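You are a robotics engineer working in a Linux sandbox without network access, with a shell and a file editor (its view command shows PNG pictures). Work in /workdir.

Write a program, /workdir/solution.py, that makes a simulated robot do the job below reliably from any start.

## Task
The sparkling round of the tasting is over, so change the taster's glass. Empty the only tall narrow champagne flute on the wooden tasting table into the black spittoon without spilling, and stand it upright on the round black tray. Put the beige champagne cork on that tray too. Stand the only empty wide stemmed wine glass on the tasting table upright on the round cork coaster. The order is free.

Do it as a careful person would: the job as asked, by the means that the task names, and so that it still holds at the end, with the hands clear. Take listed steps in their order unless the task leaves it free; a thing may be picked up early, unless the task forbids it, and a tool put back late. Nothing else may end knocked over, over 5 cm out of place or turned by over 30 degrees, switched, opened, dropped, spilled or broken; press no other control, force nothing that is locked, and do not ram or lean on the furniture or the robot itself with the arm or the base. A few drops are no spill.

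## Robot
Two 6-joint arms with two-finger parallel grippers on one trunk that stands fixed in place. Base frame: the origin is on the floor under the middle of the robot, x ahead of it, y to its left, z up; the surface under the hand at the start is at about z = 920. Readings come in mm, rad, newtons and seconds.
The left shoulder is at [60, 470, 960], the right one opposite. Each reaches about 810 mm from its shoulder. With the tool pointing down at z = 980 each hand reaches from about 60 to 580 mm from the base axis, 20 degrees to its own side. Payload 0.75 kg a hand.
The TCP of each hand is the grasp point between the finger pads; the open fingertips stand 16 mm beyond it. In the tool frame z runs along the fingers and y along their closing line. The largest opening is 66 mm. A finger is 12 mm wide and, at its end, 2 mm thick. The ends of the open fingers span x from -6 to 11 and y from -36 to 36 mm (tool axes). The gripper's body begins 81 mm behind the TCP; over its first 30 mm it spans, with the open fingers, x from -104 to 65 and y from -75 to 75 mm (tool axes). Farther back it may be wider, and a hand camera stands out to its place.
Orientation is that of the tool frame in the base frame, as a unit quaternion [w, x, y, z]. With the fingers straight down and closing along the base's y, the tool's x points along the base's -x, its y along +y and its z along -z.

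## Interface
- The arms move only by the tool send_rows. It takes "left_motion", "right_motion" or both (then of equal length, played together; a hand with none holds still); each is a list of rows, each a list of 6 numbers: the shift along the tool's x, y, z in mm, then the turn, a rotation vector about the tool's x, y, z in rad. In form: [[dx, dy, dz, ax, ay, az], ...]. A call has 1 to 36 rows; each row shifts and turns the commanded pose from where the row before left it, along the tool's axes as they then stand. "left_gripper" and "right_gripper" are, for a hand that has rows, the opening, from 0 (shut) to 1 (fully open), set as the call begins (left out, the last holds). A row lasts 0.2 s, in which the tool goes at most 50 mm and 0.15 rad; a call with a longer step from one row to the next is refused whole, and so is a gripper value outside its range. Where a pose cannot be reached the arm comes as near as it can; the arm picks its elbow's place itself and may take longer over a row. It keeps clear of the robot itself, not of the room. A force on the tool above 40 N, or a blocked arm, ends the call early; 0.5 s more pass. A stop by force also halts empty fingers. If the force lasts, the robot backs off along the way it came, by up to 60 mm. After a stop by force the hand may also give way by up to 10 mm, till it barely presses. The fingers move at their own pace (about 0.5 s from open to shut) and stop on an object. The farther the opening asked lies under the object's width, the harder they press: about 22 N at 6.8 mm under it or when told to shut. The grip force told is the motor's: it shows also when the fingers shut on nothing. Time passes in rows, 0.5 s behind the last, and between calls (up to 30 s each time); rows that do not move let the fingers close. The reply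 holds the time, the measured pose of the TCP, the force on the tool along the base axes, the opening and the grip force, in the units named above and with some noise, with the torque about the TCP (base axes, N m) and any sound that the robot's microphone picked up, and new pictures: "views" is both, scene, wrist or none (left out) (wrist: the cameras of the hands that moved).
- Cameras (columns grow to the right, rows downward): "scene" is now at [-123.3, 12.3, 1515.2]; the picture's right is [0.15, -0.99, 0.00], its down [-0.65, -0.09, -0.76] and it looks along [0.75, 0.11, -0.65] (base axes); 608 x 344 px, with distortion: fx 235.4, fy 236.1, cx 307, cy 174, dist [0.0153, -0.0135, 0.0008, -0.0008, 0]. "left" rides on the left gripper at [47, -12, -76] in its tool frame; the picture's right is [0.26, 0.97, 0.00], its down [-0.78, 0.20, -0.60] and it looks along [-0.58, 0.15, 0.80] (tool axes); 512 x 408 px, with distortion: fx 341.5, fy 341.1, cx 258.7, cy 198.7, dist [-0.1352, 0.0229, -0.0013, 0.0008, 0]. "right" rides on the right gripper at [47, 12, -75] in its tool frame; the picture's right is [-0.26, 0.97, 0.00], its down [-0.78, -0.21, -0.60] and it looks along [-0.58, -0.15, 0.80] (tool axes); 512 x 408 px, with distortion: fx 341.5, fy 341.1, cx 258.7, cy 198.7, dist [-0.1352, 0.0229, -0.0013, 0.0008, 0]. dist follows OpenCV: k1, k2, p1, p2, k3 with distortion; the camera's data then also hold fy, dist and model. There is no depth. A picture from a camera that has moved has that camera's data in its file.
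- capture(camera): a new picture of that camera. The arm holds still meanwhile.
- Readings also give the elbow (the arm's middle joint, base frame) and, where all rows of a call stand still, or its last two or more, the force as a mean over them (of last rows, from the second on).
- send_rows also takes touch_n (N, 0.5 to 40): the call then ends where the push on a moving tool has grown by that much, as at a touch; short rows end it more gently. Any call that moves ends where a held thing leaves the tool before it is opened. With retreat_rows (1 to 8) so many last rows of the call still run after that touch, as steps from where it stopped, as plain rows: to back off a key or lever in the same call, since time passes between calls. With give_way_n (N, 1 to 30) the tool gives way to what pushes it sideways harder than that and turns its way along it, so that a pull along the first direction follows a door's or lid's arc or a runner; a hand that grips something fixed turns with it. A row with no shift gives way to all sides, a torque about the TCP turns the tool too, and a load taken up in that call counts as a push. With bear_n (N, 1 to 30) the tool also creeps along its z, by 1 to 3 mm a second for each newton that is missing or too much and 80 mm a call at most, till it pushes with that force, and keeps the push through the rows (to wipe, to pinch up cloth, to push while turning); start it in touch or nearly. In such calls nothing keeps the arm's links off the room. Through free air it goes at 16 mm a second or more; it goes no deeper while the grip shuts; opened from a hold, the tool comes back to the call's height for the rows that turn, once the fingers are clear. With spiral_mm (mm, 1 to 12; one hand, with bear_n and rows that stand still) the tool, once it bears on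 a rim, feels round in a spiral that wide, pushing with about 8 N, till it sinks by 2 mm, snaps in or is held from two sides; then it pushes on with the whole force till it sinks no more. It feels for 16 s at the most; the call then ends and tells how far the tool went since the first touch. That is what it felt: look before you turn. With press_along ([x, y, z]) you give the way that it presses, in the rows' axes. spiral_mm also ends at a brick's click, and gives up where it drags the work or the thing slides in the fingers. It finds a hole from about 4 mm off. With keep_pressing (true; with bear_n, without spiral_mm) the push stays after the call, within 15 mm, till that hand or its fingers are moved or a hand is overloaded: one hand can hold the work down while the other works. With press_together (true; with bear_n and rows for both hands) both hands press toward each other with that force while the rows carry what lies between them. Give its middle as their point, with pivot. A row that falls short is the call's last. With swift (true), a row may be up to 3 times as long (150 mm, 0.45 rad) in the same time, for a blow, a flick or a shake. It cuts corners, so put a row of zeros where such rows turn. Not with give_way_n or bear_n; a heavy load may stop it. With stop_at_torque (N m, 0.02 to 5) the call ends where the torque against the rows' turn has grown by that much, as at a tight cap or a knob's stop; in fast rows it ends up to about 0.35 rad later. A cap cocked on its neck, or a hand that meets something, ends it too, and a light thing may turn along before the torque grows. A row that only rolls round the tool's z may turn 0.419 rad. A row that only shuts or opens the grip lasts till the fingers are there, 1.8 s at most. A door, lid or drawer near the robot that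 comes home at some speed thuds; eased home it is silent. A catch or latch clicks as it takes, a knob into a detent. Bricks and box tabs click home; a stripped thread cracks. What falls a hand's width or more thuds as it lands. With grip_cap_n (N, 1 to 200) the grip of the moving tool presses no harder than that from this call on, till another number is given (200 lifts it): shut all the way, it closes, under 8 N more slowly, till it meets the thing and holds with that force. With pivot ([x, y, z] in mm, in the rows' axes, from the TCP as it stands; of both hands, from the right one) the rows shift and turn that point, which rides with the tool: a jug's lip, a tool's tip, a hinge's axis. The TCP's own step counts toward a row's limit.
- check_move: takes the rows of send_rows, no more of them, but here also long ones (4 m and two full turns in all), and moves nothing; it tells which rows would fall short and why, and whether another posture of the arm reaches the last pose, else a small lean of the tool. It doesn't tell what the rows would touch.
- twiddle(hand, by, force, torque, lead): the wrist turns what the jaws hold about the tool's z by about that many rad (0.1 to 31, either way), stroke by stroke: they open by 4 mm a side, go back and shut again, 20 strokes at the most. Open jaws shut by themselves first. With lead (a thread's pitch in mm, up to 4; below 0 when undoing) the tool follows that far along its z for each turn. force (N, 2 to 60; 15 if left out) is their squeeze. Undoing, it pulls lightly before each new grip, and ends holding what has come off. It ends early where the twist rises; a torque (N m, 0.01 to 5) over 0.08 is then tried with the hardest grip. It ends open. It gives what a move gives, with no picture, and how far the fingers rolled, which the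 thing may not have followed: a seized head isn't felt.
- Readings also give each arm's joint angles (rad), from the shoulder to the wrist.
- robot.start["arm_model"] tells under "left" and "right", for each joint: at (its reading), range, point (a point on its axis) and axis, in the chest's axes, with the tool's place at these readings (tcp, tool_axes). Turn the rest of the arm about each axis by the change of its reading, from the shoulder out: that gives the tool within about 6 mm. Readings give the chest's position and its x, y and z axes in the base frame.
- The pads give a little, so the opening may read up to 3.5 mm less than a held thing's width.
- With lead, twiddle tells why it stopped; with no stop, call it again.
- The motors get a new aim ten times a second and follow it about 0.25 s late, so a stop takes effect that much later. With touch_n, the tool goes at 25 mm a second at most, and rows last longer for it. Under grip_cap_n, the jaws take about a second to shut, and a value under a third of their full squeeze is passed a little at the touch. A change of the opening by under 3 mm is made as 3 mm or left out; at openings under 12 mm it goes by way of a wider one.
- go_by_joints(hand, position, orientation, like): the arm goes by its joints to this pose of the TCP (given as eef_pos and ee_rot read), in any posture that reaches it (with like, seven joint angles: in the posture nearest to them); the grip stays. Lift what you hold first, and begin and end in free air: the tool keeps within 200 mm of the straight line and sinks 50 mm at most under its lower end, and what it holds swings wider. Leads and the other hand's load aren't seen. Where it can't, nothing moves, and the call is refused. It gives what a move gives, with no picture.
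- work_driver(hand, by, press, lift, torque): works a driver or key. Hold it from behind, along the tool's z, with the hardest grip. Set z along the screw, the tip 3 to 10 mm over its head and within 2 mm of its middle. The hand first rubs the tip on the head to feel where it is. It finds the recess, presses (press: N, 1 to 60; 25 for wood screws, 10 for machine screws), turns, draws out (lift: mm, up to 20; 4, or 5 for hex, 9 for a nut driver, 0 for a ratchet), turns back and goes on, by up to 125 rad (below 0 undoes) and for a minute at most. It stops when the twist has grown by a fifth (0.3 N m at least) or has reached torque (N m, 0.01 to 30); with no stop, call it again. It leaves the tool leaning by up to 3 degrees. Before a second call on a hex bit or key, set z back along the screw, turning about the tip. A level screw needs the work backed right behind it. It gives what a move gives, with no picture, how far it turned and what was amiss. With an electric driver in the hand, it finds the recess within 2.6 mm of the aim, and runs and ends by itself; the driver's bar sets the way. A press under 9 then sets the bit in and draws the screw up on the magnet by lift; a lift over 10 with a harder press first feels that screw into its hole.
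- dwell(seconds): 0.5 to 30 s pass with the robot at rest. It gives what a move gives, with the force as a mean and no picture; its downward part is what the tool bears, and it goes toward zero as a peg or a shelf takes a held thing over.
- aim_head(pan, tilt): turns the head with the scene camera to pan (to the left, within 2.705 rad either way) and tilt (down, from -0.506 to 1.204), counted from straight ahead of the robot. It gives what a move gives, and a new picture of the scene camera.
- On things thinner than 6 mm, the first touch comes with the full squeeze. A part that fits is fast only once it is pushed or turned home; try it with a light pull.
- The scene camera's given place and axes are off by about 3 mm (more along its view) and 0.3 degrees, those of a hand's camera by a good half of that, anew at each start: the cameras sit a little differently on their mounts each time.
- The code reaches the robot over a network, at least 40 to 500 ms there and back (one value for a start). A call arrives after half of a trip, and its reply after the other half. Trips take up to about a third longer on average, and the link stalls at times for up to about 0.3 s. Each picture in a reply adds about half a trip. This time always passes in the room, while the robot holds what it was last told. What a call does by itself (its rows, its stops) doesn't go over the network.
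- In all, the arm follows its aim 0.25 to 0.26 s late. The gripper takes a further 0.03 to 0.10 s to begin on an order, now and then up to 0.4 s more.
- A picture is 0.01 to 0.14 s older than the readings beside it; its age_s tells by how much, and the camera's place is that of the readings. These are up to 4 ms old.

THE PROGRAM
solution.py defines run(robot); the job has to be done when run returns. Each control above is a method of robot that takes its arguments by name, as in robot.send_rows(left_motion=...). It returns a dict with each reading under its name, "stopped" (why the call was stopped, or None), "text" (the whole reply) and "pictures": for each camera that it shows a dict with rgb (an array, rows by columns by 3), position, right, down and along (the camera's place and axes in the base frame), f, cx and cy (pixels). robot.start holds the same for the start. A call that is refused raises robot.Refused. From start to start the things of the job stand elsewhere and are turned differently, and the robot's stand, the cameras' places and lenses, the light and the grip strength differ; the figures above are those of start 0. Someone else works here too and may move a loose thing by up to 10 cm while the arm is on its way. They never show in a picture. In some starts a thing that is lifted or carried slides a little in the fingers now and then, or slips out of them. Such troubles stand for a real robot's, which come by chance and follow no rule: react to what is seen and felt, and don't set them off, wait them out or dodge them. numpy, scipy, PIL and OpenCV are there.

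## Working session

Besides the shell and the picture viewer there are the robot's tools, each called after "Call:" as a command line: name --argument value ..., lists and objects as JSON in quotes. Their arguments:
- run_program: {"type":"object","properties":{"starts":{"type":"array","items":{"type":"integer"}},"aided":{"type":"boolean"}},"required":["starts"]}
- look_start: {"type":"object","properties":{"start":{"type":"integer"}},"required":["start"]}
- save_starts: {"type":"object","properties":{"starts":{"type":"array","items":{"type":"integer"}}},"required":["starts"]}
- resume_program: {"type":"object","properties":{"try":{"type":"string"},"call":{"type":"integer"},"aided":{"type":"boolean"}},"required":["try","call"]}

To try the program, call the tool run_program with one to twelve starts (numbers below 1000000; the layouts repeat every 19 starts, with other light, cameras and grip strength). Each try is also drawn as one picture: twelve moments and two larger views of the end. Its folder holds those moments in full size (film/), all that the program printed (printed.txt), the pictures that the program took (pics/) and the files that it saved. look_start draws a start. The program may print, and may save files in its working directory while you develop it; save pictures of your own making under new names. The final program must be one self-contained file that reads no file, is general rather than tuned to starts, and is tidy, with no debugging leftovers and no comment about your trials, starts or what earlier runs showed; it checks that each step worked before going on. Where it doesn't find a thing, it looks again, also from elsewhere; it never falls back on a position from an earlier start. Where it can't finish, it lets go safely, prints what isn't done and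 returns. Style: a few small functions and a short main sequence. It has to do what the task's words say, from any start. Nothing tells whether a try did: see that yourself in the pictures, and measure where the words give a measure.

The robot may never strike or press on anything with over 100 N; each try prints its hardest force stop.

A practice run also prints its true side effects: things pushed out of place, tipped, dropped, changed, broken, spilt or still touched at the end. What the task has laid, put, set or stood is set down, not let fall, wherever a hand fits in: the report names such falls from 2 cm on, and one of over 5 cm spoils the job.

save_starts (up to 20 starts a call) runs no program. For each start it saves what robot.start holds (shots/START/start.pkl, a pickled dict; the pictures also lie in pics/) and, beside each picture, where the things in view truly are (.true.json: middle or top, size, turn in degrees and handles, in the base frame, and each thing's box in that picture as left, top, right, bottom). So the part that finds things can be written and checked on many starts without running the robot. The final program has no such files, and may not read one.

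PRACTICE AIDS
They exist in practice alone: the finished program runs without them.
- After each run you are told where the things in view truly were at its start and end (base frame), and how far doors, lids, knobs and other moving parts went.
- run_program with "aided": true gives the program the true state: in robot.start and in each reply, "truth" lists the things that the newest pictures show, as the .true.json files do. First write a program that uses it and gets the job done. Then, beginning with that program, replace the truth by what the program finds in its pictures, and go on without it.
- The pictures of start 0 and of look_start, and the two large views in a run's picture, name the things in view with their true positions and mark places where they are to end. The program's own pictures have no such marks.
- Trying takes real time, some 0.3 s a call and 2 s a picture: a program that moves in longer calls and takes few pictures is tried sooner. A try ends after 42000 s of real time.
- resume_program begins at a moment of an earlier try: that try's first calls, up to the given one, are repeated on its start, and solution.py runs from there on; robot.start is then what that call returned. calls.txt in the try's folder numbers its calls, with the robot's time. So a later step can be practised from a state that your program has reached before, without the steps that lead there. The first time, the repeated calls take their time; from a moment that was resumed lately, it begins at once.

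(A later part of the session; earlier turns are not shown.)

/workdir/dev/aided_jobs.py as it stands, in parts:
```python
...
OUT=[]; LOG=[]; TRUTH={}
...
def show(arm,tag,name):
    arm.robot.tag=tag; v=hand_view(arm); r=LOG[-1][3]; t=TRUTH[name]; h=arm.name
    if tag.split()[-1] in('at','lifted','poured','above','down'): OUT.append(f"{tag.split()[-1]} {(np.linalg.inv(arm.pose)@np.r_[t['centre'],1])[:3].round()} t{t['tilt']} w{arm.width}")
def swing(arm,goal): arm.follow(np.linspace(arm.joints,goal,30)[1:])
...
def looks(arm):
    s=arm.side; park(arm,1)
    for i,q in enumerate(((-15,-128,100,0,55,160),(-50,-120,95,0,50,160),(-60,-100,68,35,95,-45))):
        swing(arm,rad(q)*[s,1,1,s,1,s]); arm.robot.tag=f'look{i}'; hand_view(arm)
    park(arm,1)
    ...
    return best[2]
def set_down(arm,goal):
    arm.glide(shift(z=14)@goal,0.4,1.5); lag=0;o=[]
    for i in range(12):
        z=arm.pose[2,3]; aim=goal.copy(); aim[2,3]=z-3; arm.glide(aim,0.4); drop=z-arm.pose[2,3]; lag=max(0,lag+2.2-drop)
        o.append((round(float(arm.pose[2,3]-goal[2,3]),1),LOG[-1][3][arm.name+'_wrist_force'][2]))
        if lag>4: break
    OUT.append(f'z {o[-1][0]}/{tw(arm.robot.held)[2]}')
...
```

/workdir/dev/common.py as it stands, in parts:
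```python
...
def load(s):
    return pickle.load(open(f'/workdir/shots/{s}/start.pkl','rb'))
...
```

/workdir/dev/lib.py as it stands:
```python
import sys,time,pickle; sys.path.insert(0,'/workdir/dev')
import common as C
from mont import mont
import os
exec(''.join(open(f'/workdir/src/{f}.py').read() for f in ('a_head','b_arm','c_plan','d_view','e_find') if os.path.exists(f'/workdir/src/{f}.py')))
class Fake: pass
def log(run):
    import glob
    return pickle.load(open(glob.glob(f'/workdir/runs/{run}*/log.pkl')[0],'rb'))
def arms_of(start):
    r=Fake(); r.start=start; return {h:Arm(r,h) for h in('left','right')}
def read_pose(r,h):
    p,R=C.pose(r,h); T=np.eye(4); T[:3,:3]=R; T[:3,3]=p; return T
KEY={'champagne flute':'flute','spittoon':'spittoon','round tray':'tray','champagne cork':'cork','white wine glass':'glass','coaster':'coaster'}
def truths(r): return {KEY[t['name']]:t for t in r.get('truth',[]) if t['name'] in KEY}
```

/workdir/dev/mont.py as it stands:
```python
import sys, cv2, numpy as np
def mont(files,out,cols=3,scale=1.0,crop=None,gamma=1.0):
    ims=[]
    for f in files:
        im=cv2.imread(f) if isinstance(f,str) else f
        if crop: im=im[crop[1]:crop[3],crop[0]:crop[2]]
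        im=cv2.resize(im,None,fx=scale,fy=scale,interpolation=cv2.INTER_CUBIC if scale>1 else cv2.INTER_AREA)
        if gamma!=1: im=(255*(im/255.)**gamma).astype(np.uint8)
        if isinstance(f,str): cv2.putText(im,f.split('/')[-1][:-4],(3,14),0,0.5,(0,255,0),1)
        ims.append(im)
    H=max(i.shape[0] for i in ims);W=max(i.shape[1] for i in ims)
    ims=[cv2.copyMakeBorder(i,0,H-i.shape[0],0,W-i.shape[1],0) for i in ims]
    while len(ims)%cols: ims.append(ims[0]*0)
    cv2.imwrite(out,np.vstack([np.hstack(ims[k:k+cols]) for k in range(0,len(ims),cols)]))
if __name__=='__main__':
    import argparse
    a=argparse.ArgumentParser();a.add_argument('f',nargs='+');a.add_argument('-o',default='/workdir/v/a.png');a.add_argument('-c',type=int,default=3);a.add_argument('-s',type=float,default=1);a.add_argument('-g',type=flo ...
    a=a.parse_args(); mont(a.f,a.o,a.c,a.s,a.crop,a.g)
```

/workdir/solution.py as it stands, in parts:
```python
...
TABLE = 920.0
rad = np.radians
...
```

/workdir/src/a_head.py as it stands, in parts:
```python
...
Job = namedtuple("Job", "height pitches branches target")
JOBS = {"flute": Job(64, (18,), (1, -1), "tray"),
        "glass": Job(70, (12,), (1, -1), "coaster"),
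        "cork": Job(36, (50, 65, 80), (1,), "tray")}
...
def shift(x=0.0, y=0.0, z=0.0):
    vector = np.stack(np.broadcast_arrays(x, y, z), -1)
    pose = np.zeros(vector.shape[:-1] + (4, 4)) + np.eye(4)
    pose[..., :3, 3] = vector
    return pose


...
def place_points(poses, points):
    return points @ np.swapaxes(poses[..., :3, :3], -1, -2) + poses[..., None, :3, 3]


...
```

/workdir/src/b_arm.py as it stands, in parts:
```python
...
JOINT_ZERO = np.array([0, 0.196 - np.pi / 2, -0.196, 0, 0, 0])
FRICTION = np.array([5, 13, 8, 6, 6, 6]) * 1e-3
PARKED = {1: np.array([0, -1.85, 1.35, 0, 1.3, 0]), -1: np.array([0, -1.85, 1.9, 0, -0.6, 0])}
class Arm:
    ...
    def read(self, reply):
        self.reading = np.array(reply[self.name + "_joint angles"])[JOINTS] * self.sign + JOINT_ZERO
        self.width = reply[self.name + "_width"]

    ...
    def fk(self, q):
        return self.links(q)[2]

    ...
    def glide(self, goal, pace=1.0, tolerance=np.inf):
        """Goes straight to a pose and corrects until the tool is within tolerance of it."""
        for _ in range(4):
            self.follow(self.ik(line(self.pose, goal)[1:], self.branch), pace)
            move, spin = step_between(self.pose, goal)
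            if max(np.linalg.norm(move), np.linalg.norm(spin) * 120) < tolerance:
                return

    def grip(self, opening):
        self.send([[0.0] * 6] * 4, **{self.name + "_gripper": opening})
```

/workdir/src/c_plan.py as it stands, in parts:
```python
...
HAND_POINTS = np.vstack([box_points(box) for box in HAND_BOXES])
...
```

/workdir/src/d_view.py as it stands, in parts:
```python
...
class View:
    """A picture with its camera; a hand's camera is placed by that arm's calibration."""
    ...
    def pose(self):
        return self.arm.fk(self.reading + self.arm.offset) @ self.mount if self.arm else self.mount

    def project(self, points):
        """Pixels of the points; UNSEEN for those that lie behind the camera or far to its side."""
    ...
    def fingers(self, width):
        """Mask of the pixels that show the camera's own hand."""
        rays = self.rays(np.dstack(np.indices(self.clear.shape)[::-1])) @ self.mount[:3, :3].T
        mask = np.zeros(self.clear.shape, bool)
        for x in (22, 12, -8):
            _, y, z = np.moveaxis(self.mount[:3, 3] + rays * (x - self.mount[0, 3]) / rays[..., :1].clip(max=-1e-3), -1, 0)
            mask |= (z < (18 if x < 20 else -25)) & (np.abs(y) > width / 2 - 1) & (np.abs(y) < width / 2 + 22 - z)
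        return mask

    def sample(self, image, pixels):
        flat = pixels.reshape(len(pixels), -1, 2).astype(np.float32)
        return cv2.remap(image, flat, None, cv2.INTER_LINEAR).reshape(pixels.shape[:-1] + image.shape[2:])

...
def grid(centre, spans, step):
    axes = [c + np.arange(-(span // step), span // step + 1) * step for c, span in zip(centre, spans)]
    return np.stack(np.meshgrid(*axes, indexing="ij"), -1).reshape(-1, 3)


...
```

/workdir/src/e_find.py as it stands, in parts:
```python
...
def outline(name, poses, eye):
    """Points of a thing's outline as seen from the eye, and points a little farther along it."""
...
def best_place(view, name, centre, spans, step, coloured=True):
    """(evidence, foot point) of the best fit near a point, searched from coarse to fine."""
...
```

View /workdir/v/a.png

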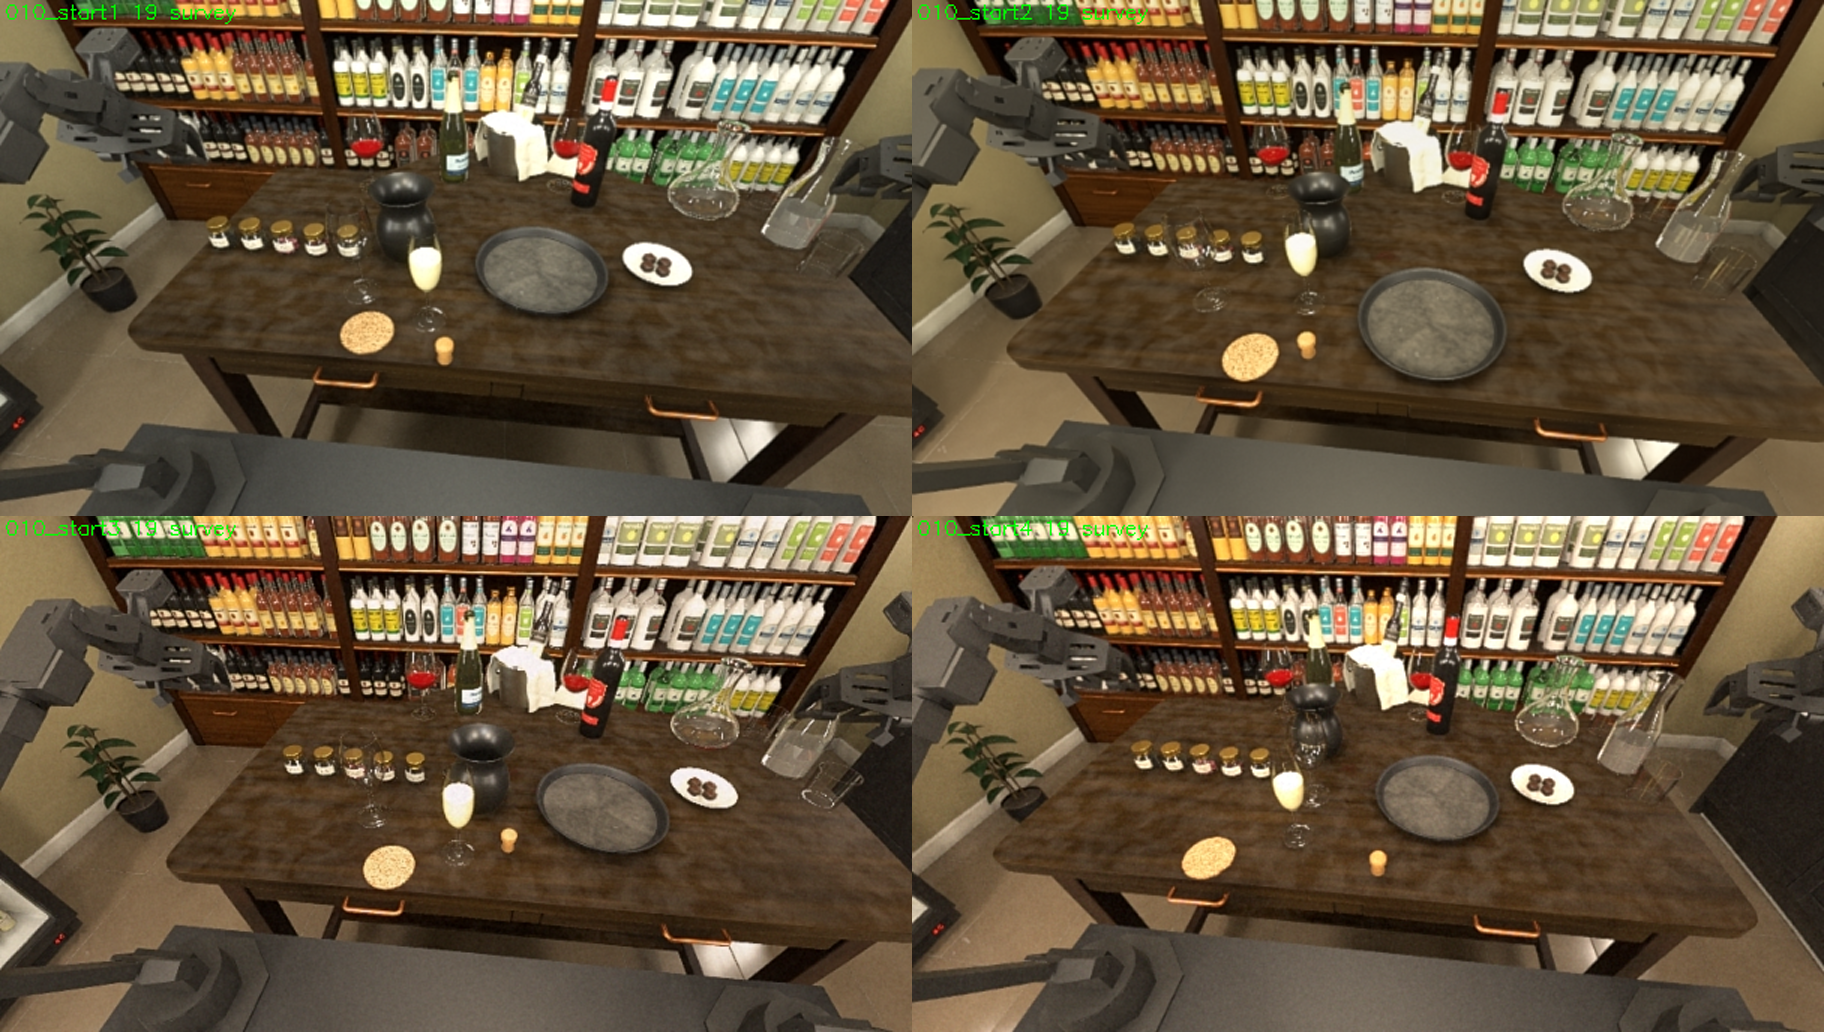

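View /workdir/v/b.png

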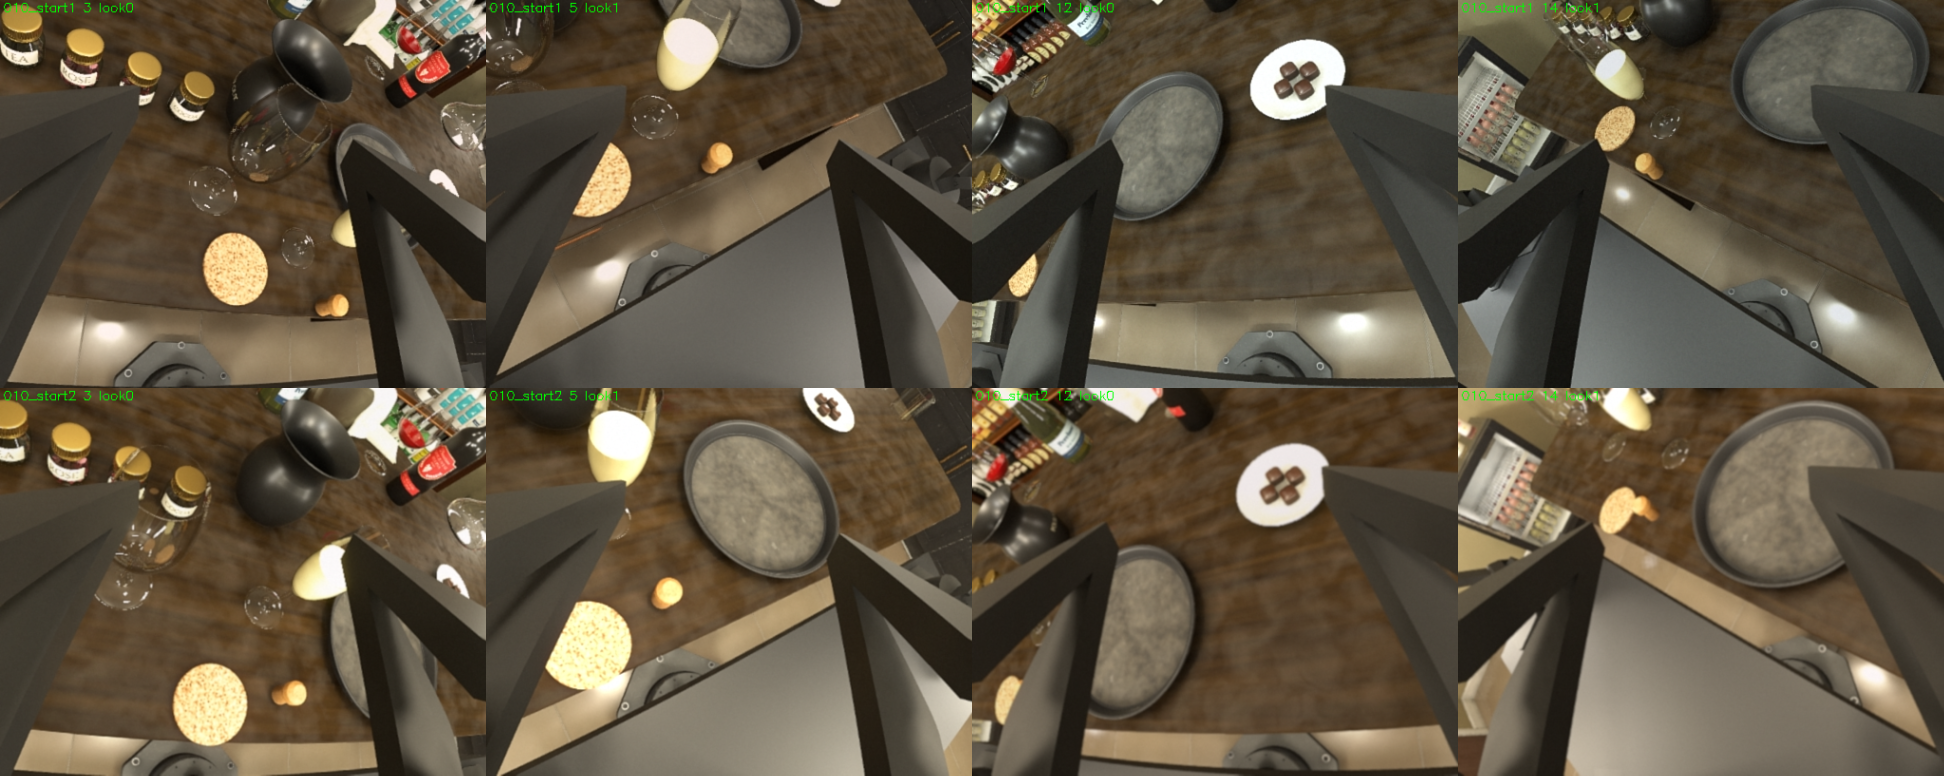

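```bash
cd /workdir/dev; cat >> lib.py <<'E'
def foot(t): return np.r_[t['centre'][:2],t['foot_top_z'][0]]
def shot(i): 
    import json
    s=pickle.load(open(f'/workdir/shots/{i}/start.pkl','rb')); import glob
    T=json.load(open(glob.glob(f'/workdir/shots/{i}/pics/*scene.true.json')[0]))
    T=T if isinstance(T,list) else [v for v in T.values() if isinstance(v,list)][0]
    return s,{KEY[t['name']]:t for t in T if t['name'] in KEY},T
def draw(view,name,pose,half=60,s=4,im=None):
    a,b=outline(name,pose[None],view.pose[:3,3]); px=view.project((a+b)[0]/2); c=(px.max(0)+px.min(0))/2
    M=np.array([[s,0,s*(half-c[0])],[0,s,s*(half-c[1])]],float)
    im=cv2.warpAffine((255*(view.rgb[:,:,::-1]/255.)**.7).astype(np.uint8),M,(2*half*s,2*half*s),flags=cv2.INTER_CUBIC)
    for p in px@M[:,:2].T+M[:,2]: cv2.circle(im,tuple(np.round(p).astype(int)),1,(0,255,0),-1)
    return im
E
cat > t1.py <<'E'
from lib import *
ims=[]
for i in range(19):
    s,T,_=shot(i); v=View(s['pictures']['scene'])
    sc,p=best_place(v,'spittoon',foot(T['spittoon']),(15,15,0),5,False)
    ims.append(draw(v,'spittoon',shift(*p),45,4)); print(i,round(sc,2),p-foot(T['spittoon']),T['spittoon']['size'])
mont(ims[:15],'/workdir/v/a.png',5)
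E
python t1.py
```

```text
0 0.12 [3.89 3.33 0.  ] [144.0, 140.0, 167.0]
1 0.16 [7.22 8.33 0.  ] [144.0, 140.0, 167.0]
2 0.09 [-1.11  5.    0.  ] [144.0, 140.0, 167.0]
3 0.14 [7.78 2.22 0.  ] [144.0, 140.0, 167.0]
4 0.0 [9.44 5.   0.  ] [144.0, 140.0, 167.0]
5 0.14 [11.11  0.56  0.  ] [144.0, 140.0, 167.0]
6 0.12 [ 1.11 -3.33  0.  ] [144.0, 140.0, 167.0]
7 0.13 [ 3.33 -5.    0.  ] [144.0, 140.0, 167.0]
8 0.2 [ 2.22 -1.67  0.  ] [144.0, 140.0, 167.0]
9 0.22 [10.56 -1.11  0.  ] [144.0, 140.0, 167.0]
10 0.18 [-1.67  2.22  0.  ] [144.0, 140.0, 167.0]
11 0.2 [ 0.56 -1.11  0.  ] [144.0, 140.0, 167.0]
12 0.15 [15.   -0.56  0.  ] [144.0, 140.0, 167.0]
13 0.22 [13.33  5.    0.  ] [144.0, 140.0, 167.0]
14 0.1 [ 8.33 -4.44  0.  ] [144.0, 140.0, 167.0]
15 0.13 [2.22 4.44 0.  ] [144.0, 140.0, 167.0]
16 0.13 [10.56  6.67  0.  ] [144.0, 140.0, 167.0]
17 0.13 [ 0.   -2.78  0.  ] [144.0, 140.0, 167.0]
18 0.18 [ 0.   -3.33  0.  ] [144.0, 140.0, 167.0]
```

View /workdir/v/a.png

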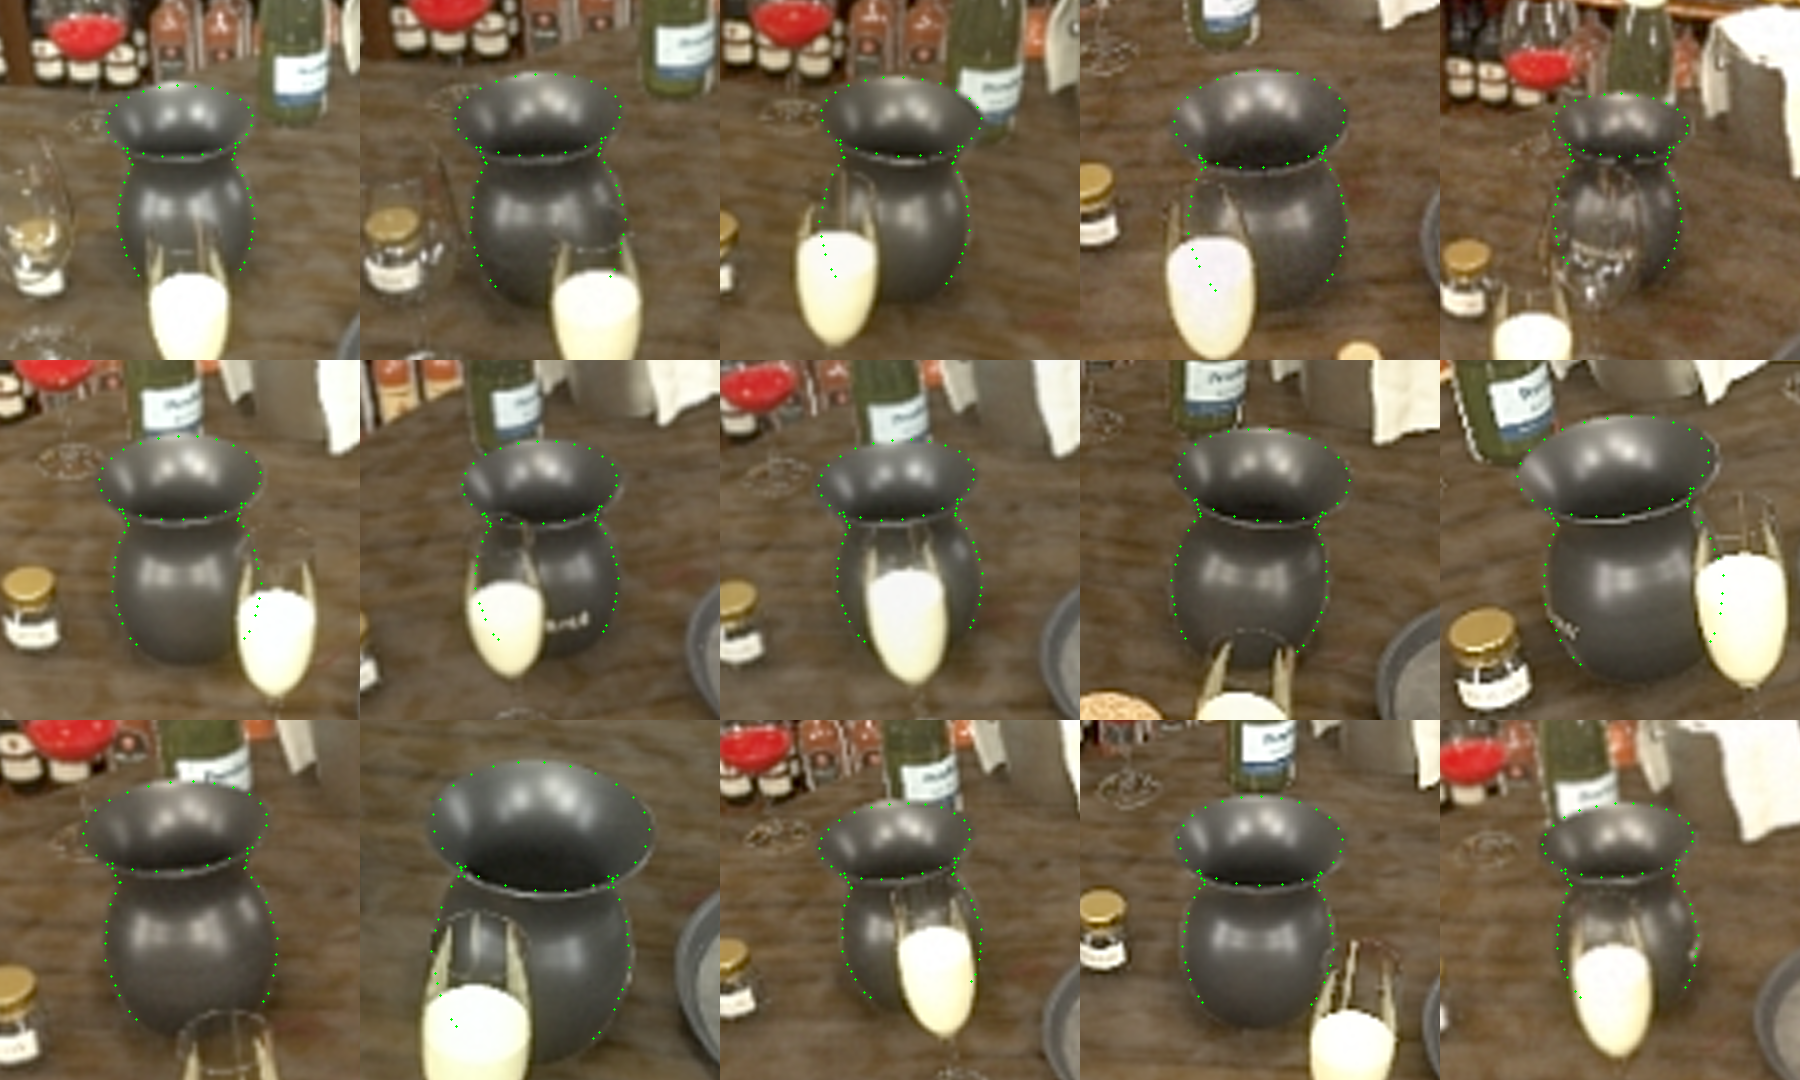

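```bash
cd /workdir/dev; cat > cover.py <<'E'
from lib import *
L=log('010_start1'); A=arms_of(L[0][3]); V={}
for tag,name,kw,r in L:
    for h in A:
        if tag=='look0' and h in r.get('pictures',{}): A[h].read(r); V[h]=View(r['pictures'][h],A[h])
im=np.hstack([np.where(V[h].clear[...,None]>0,V[h].rgb,V[h].rgb//2+[0,100,0]).astype(np.uint8) for h in V])[:,:,::-1]
P=grid((460,0,TABLE),(200,480,0),20)
def cov(h,q,z):
    v=V[h]; s=A[h].side; v.reading=rad(q)*[s,1,1,s,1,s]
    return v.sample(v.clear,v.project(P+[0,0,z]))>0
rows=[]
for q in [(-15,-128,100,0,55,160),(-50,-120,95,0,50,160),(-15,-125,95,0,45,165),(-40,-120,90,0,42,165),(-60,-110,85,0,38,165),(10,-125,95,0,45,165),(-30,-110,75,0,50,170),(-55,-100,70,0,45,170),(-5,-110,75,0,50,170)]:
    a=cov('left',q,0); b=cov('left',q,150); v=V['left']; T=A['left'].fk(v.reading)
    print(q,v.pose[:3,3].round(),T[:3,3].round(),np.degrees(np.arcsin(-v.pose[2,2])).round(),a.mean().round(2),(a&b).mean().round(2),place_points(T,HAND_POINTS)[:,2].min().round())
    m=np.dstack([a*200,b*200,0*a]).reshape(21,49,3)[::-1,::-1].astype(np.uint8); m[:,24,2]=255; rows.append(cv2.copyMakeBorder(cv2.resize(m,None,fx=6,fy=6,interpolation=0),3,3,3,3,0,value=(255,255,255)))
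mont(rows,'/workdir/v/b.png',3); b=cv2.imread('/workdir/v/b.png'); mont([im,b],'/workdir/v/a.png',1)
print(np.degrees(A['left'].limits))
E
python cover.py
```

```text
(-15, -128, 100, 0, 55, 160) [ 266.  444. 1321.] [ 306.  404. 1251.] 53.0 0.47 0.34 1193.0
(-50, -120, 95, 0, 50, 160) [ 241.  297. 1336.] [ 253.  240. 1267.] 52.0 0.66 0.41 1205.0
(-15, -125, 95, 0, 45, 165) [ 275.  438. 1370.] [ 328.  398. 1309.] 45.0 0.49 0.34 1227.0
(-40, -120, 90, 0, 42, 165) [ 258.  336. 1391.] [ 292.  276. 1333.] 42.0 0.63 0.54 1246.0
(-60, -110, 85, 0, 38, 165) [ 230.  224. 1388.] [ 241.  156. 1329.] 43.0 0.42 0.42 1244.0
(10, -125, 95, 0, 45, 165) [ 268.  531. 1370.] [ 333.  518. 1309.] 45.0 0.29 0.17 1227.0
(-30, -110, 75, 0, 50, 170) [ 307.  351. 1430.] [ 350.  303. 1368.] 47.0 0.59 0.45 1286.0
(-55, -100, 70, 0, 45, 170) [ 271.  204. 1422.] [ 289.  142. 1359.] 47.0 0.54 0.51 1277.0
(-5, -110, 75, 0, 50, 170) [ 334.  466. 1430.] [ 393.  441. 1368.] 47.0 0.37 0.26 1286.0
[[-175.   -182.77   -9.23 -175.   -105.   -175.  ]
 [ 175.     -8.77  166.77  175.    126.    175.  ]]
```

View /workdir/v/a.png

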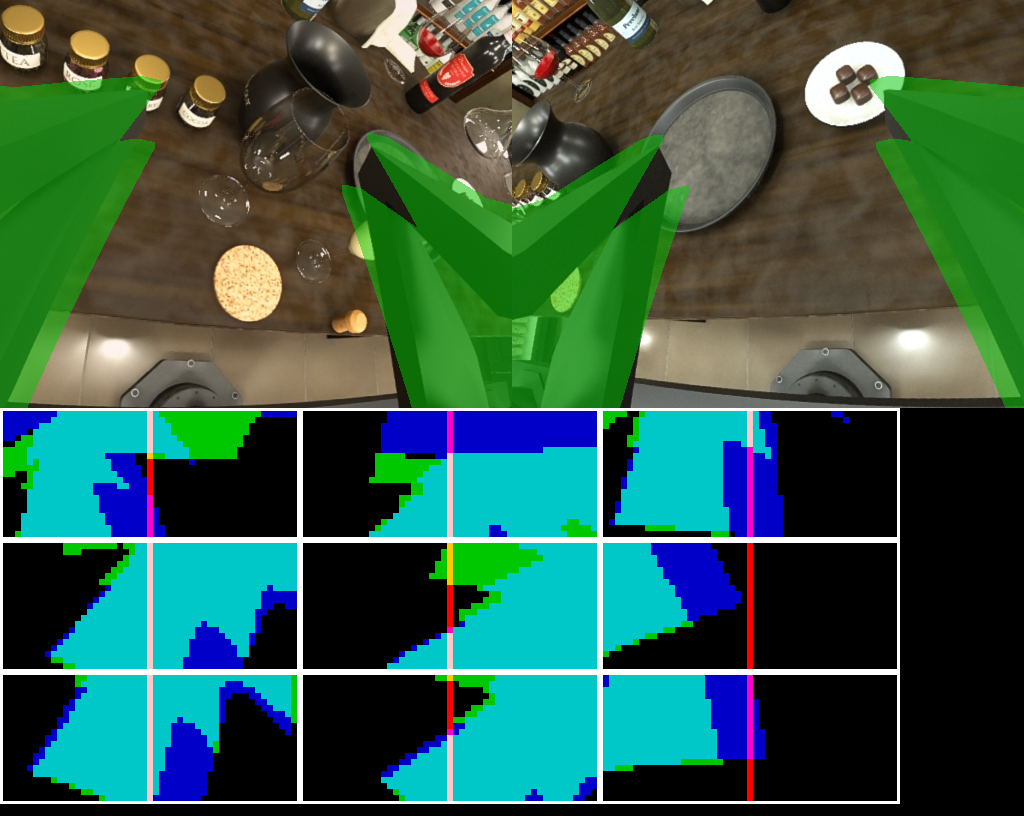

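```bash
cd /workdir; python - <<'E'
import re
def sub(f,a,b):
    s=open(f).read(); assert a in s,(f,a); open(f,'w').write(s.replace(a,b))
sub('src/d_view.py','for x in (22, 12, -8):','for x in (22, 12, 8, 4, 0, -6):')
sub('src/b_arm.py','[5, 13, 8, 6, 6, 6]','[2, 15, 6, 1.5, 2.5, 2]')
sub('src/a_head.py','Job(70, (12,)','Job(64, (14,)')
sub('src/b_arm.py','''    def grip(self''','''    def lower(self, goal, beyond):
        """Goes down toward a pose, and that far beyond, till the hand lags; tells whether it was held up."""
        lag, sag = 0.0, self.sag
        while lag < 8 and self.pose[2, 3] > goal[2, 3] - beyond:
            height = self.pose[2, 3]
            self.glide(shift(z=height - 4 - goal[2, 3]) @ goal, 0.4)
            lag = max(lag + 3 - (height - self.pose[2, 3]), 0)
            sag = self.sag if lag == 0 else sag
        self.sag = sag
        self.glide(self.pose)
        return lag >= 8

    def grip(self''')
s=open('dev/aided_jobs.py').read()
a=s.index('def set_down'); b=s.index('def job')
s=s[:a]+'''def set_down(arm,goal):
    arm.glide(shift(z=24)@goal,0.4,2); arm.robot.tag='lower'; ok=arm.lower(goal,20)
    OUT.append(f'z {ok} {(arm.pose[2,3]-goal[2,3]).round(1)}')
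'''+s[b:]
s=s.replace('((-15,-128,100,0,55,160),(-50,-120,95,0,50,160),(-60,-100,68,35,95,-45))','((0,-125,95,0,48,165),(-22,-125,95,0,48,165),(-45,-120,92,0,45,165),(-60,-100,68,35,95,-45))')
s=s.replace("in('at','lifted','poured','above','down')","in('lifted','above')")
open('dev/aided_jobs.py','w').write(s)
E
cat src/{a_head,b_arm,c_plan,d_view}.py dev/aided_jobs.py > solution.py; python -c "import solution"
```

```text
(no output)
```

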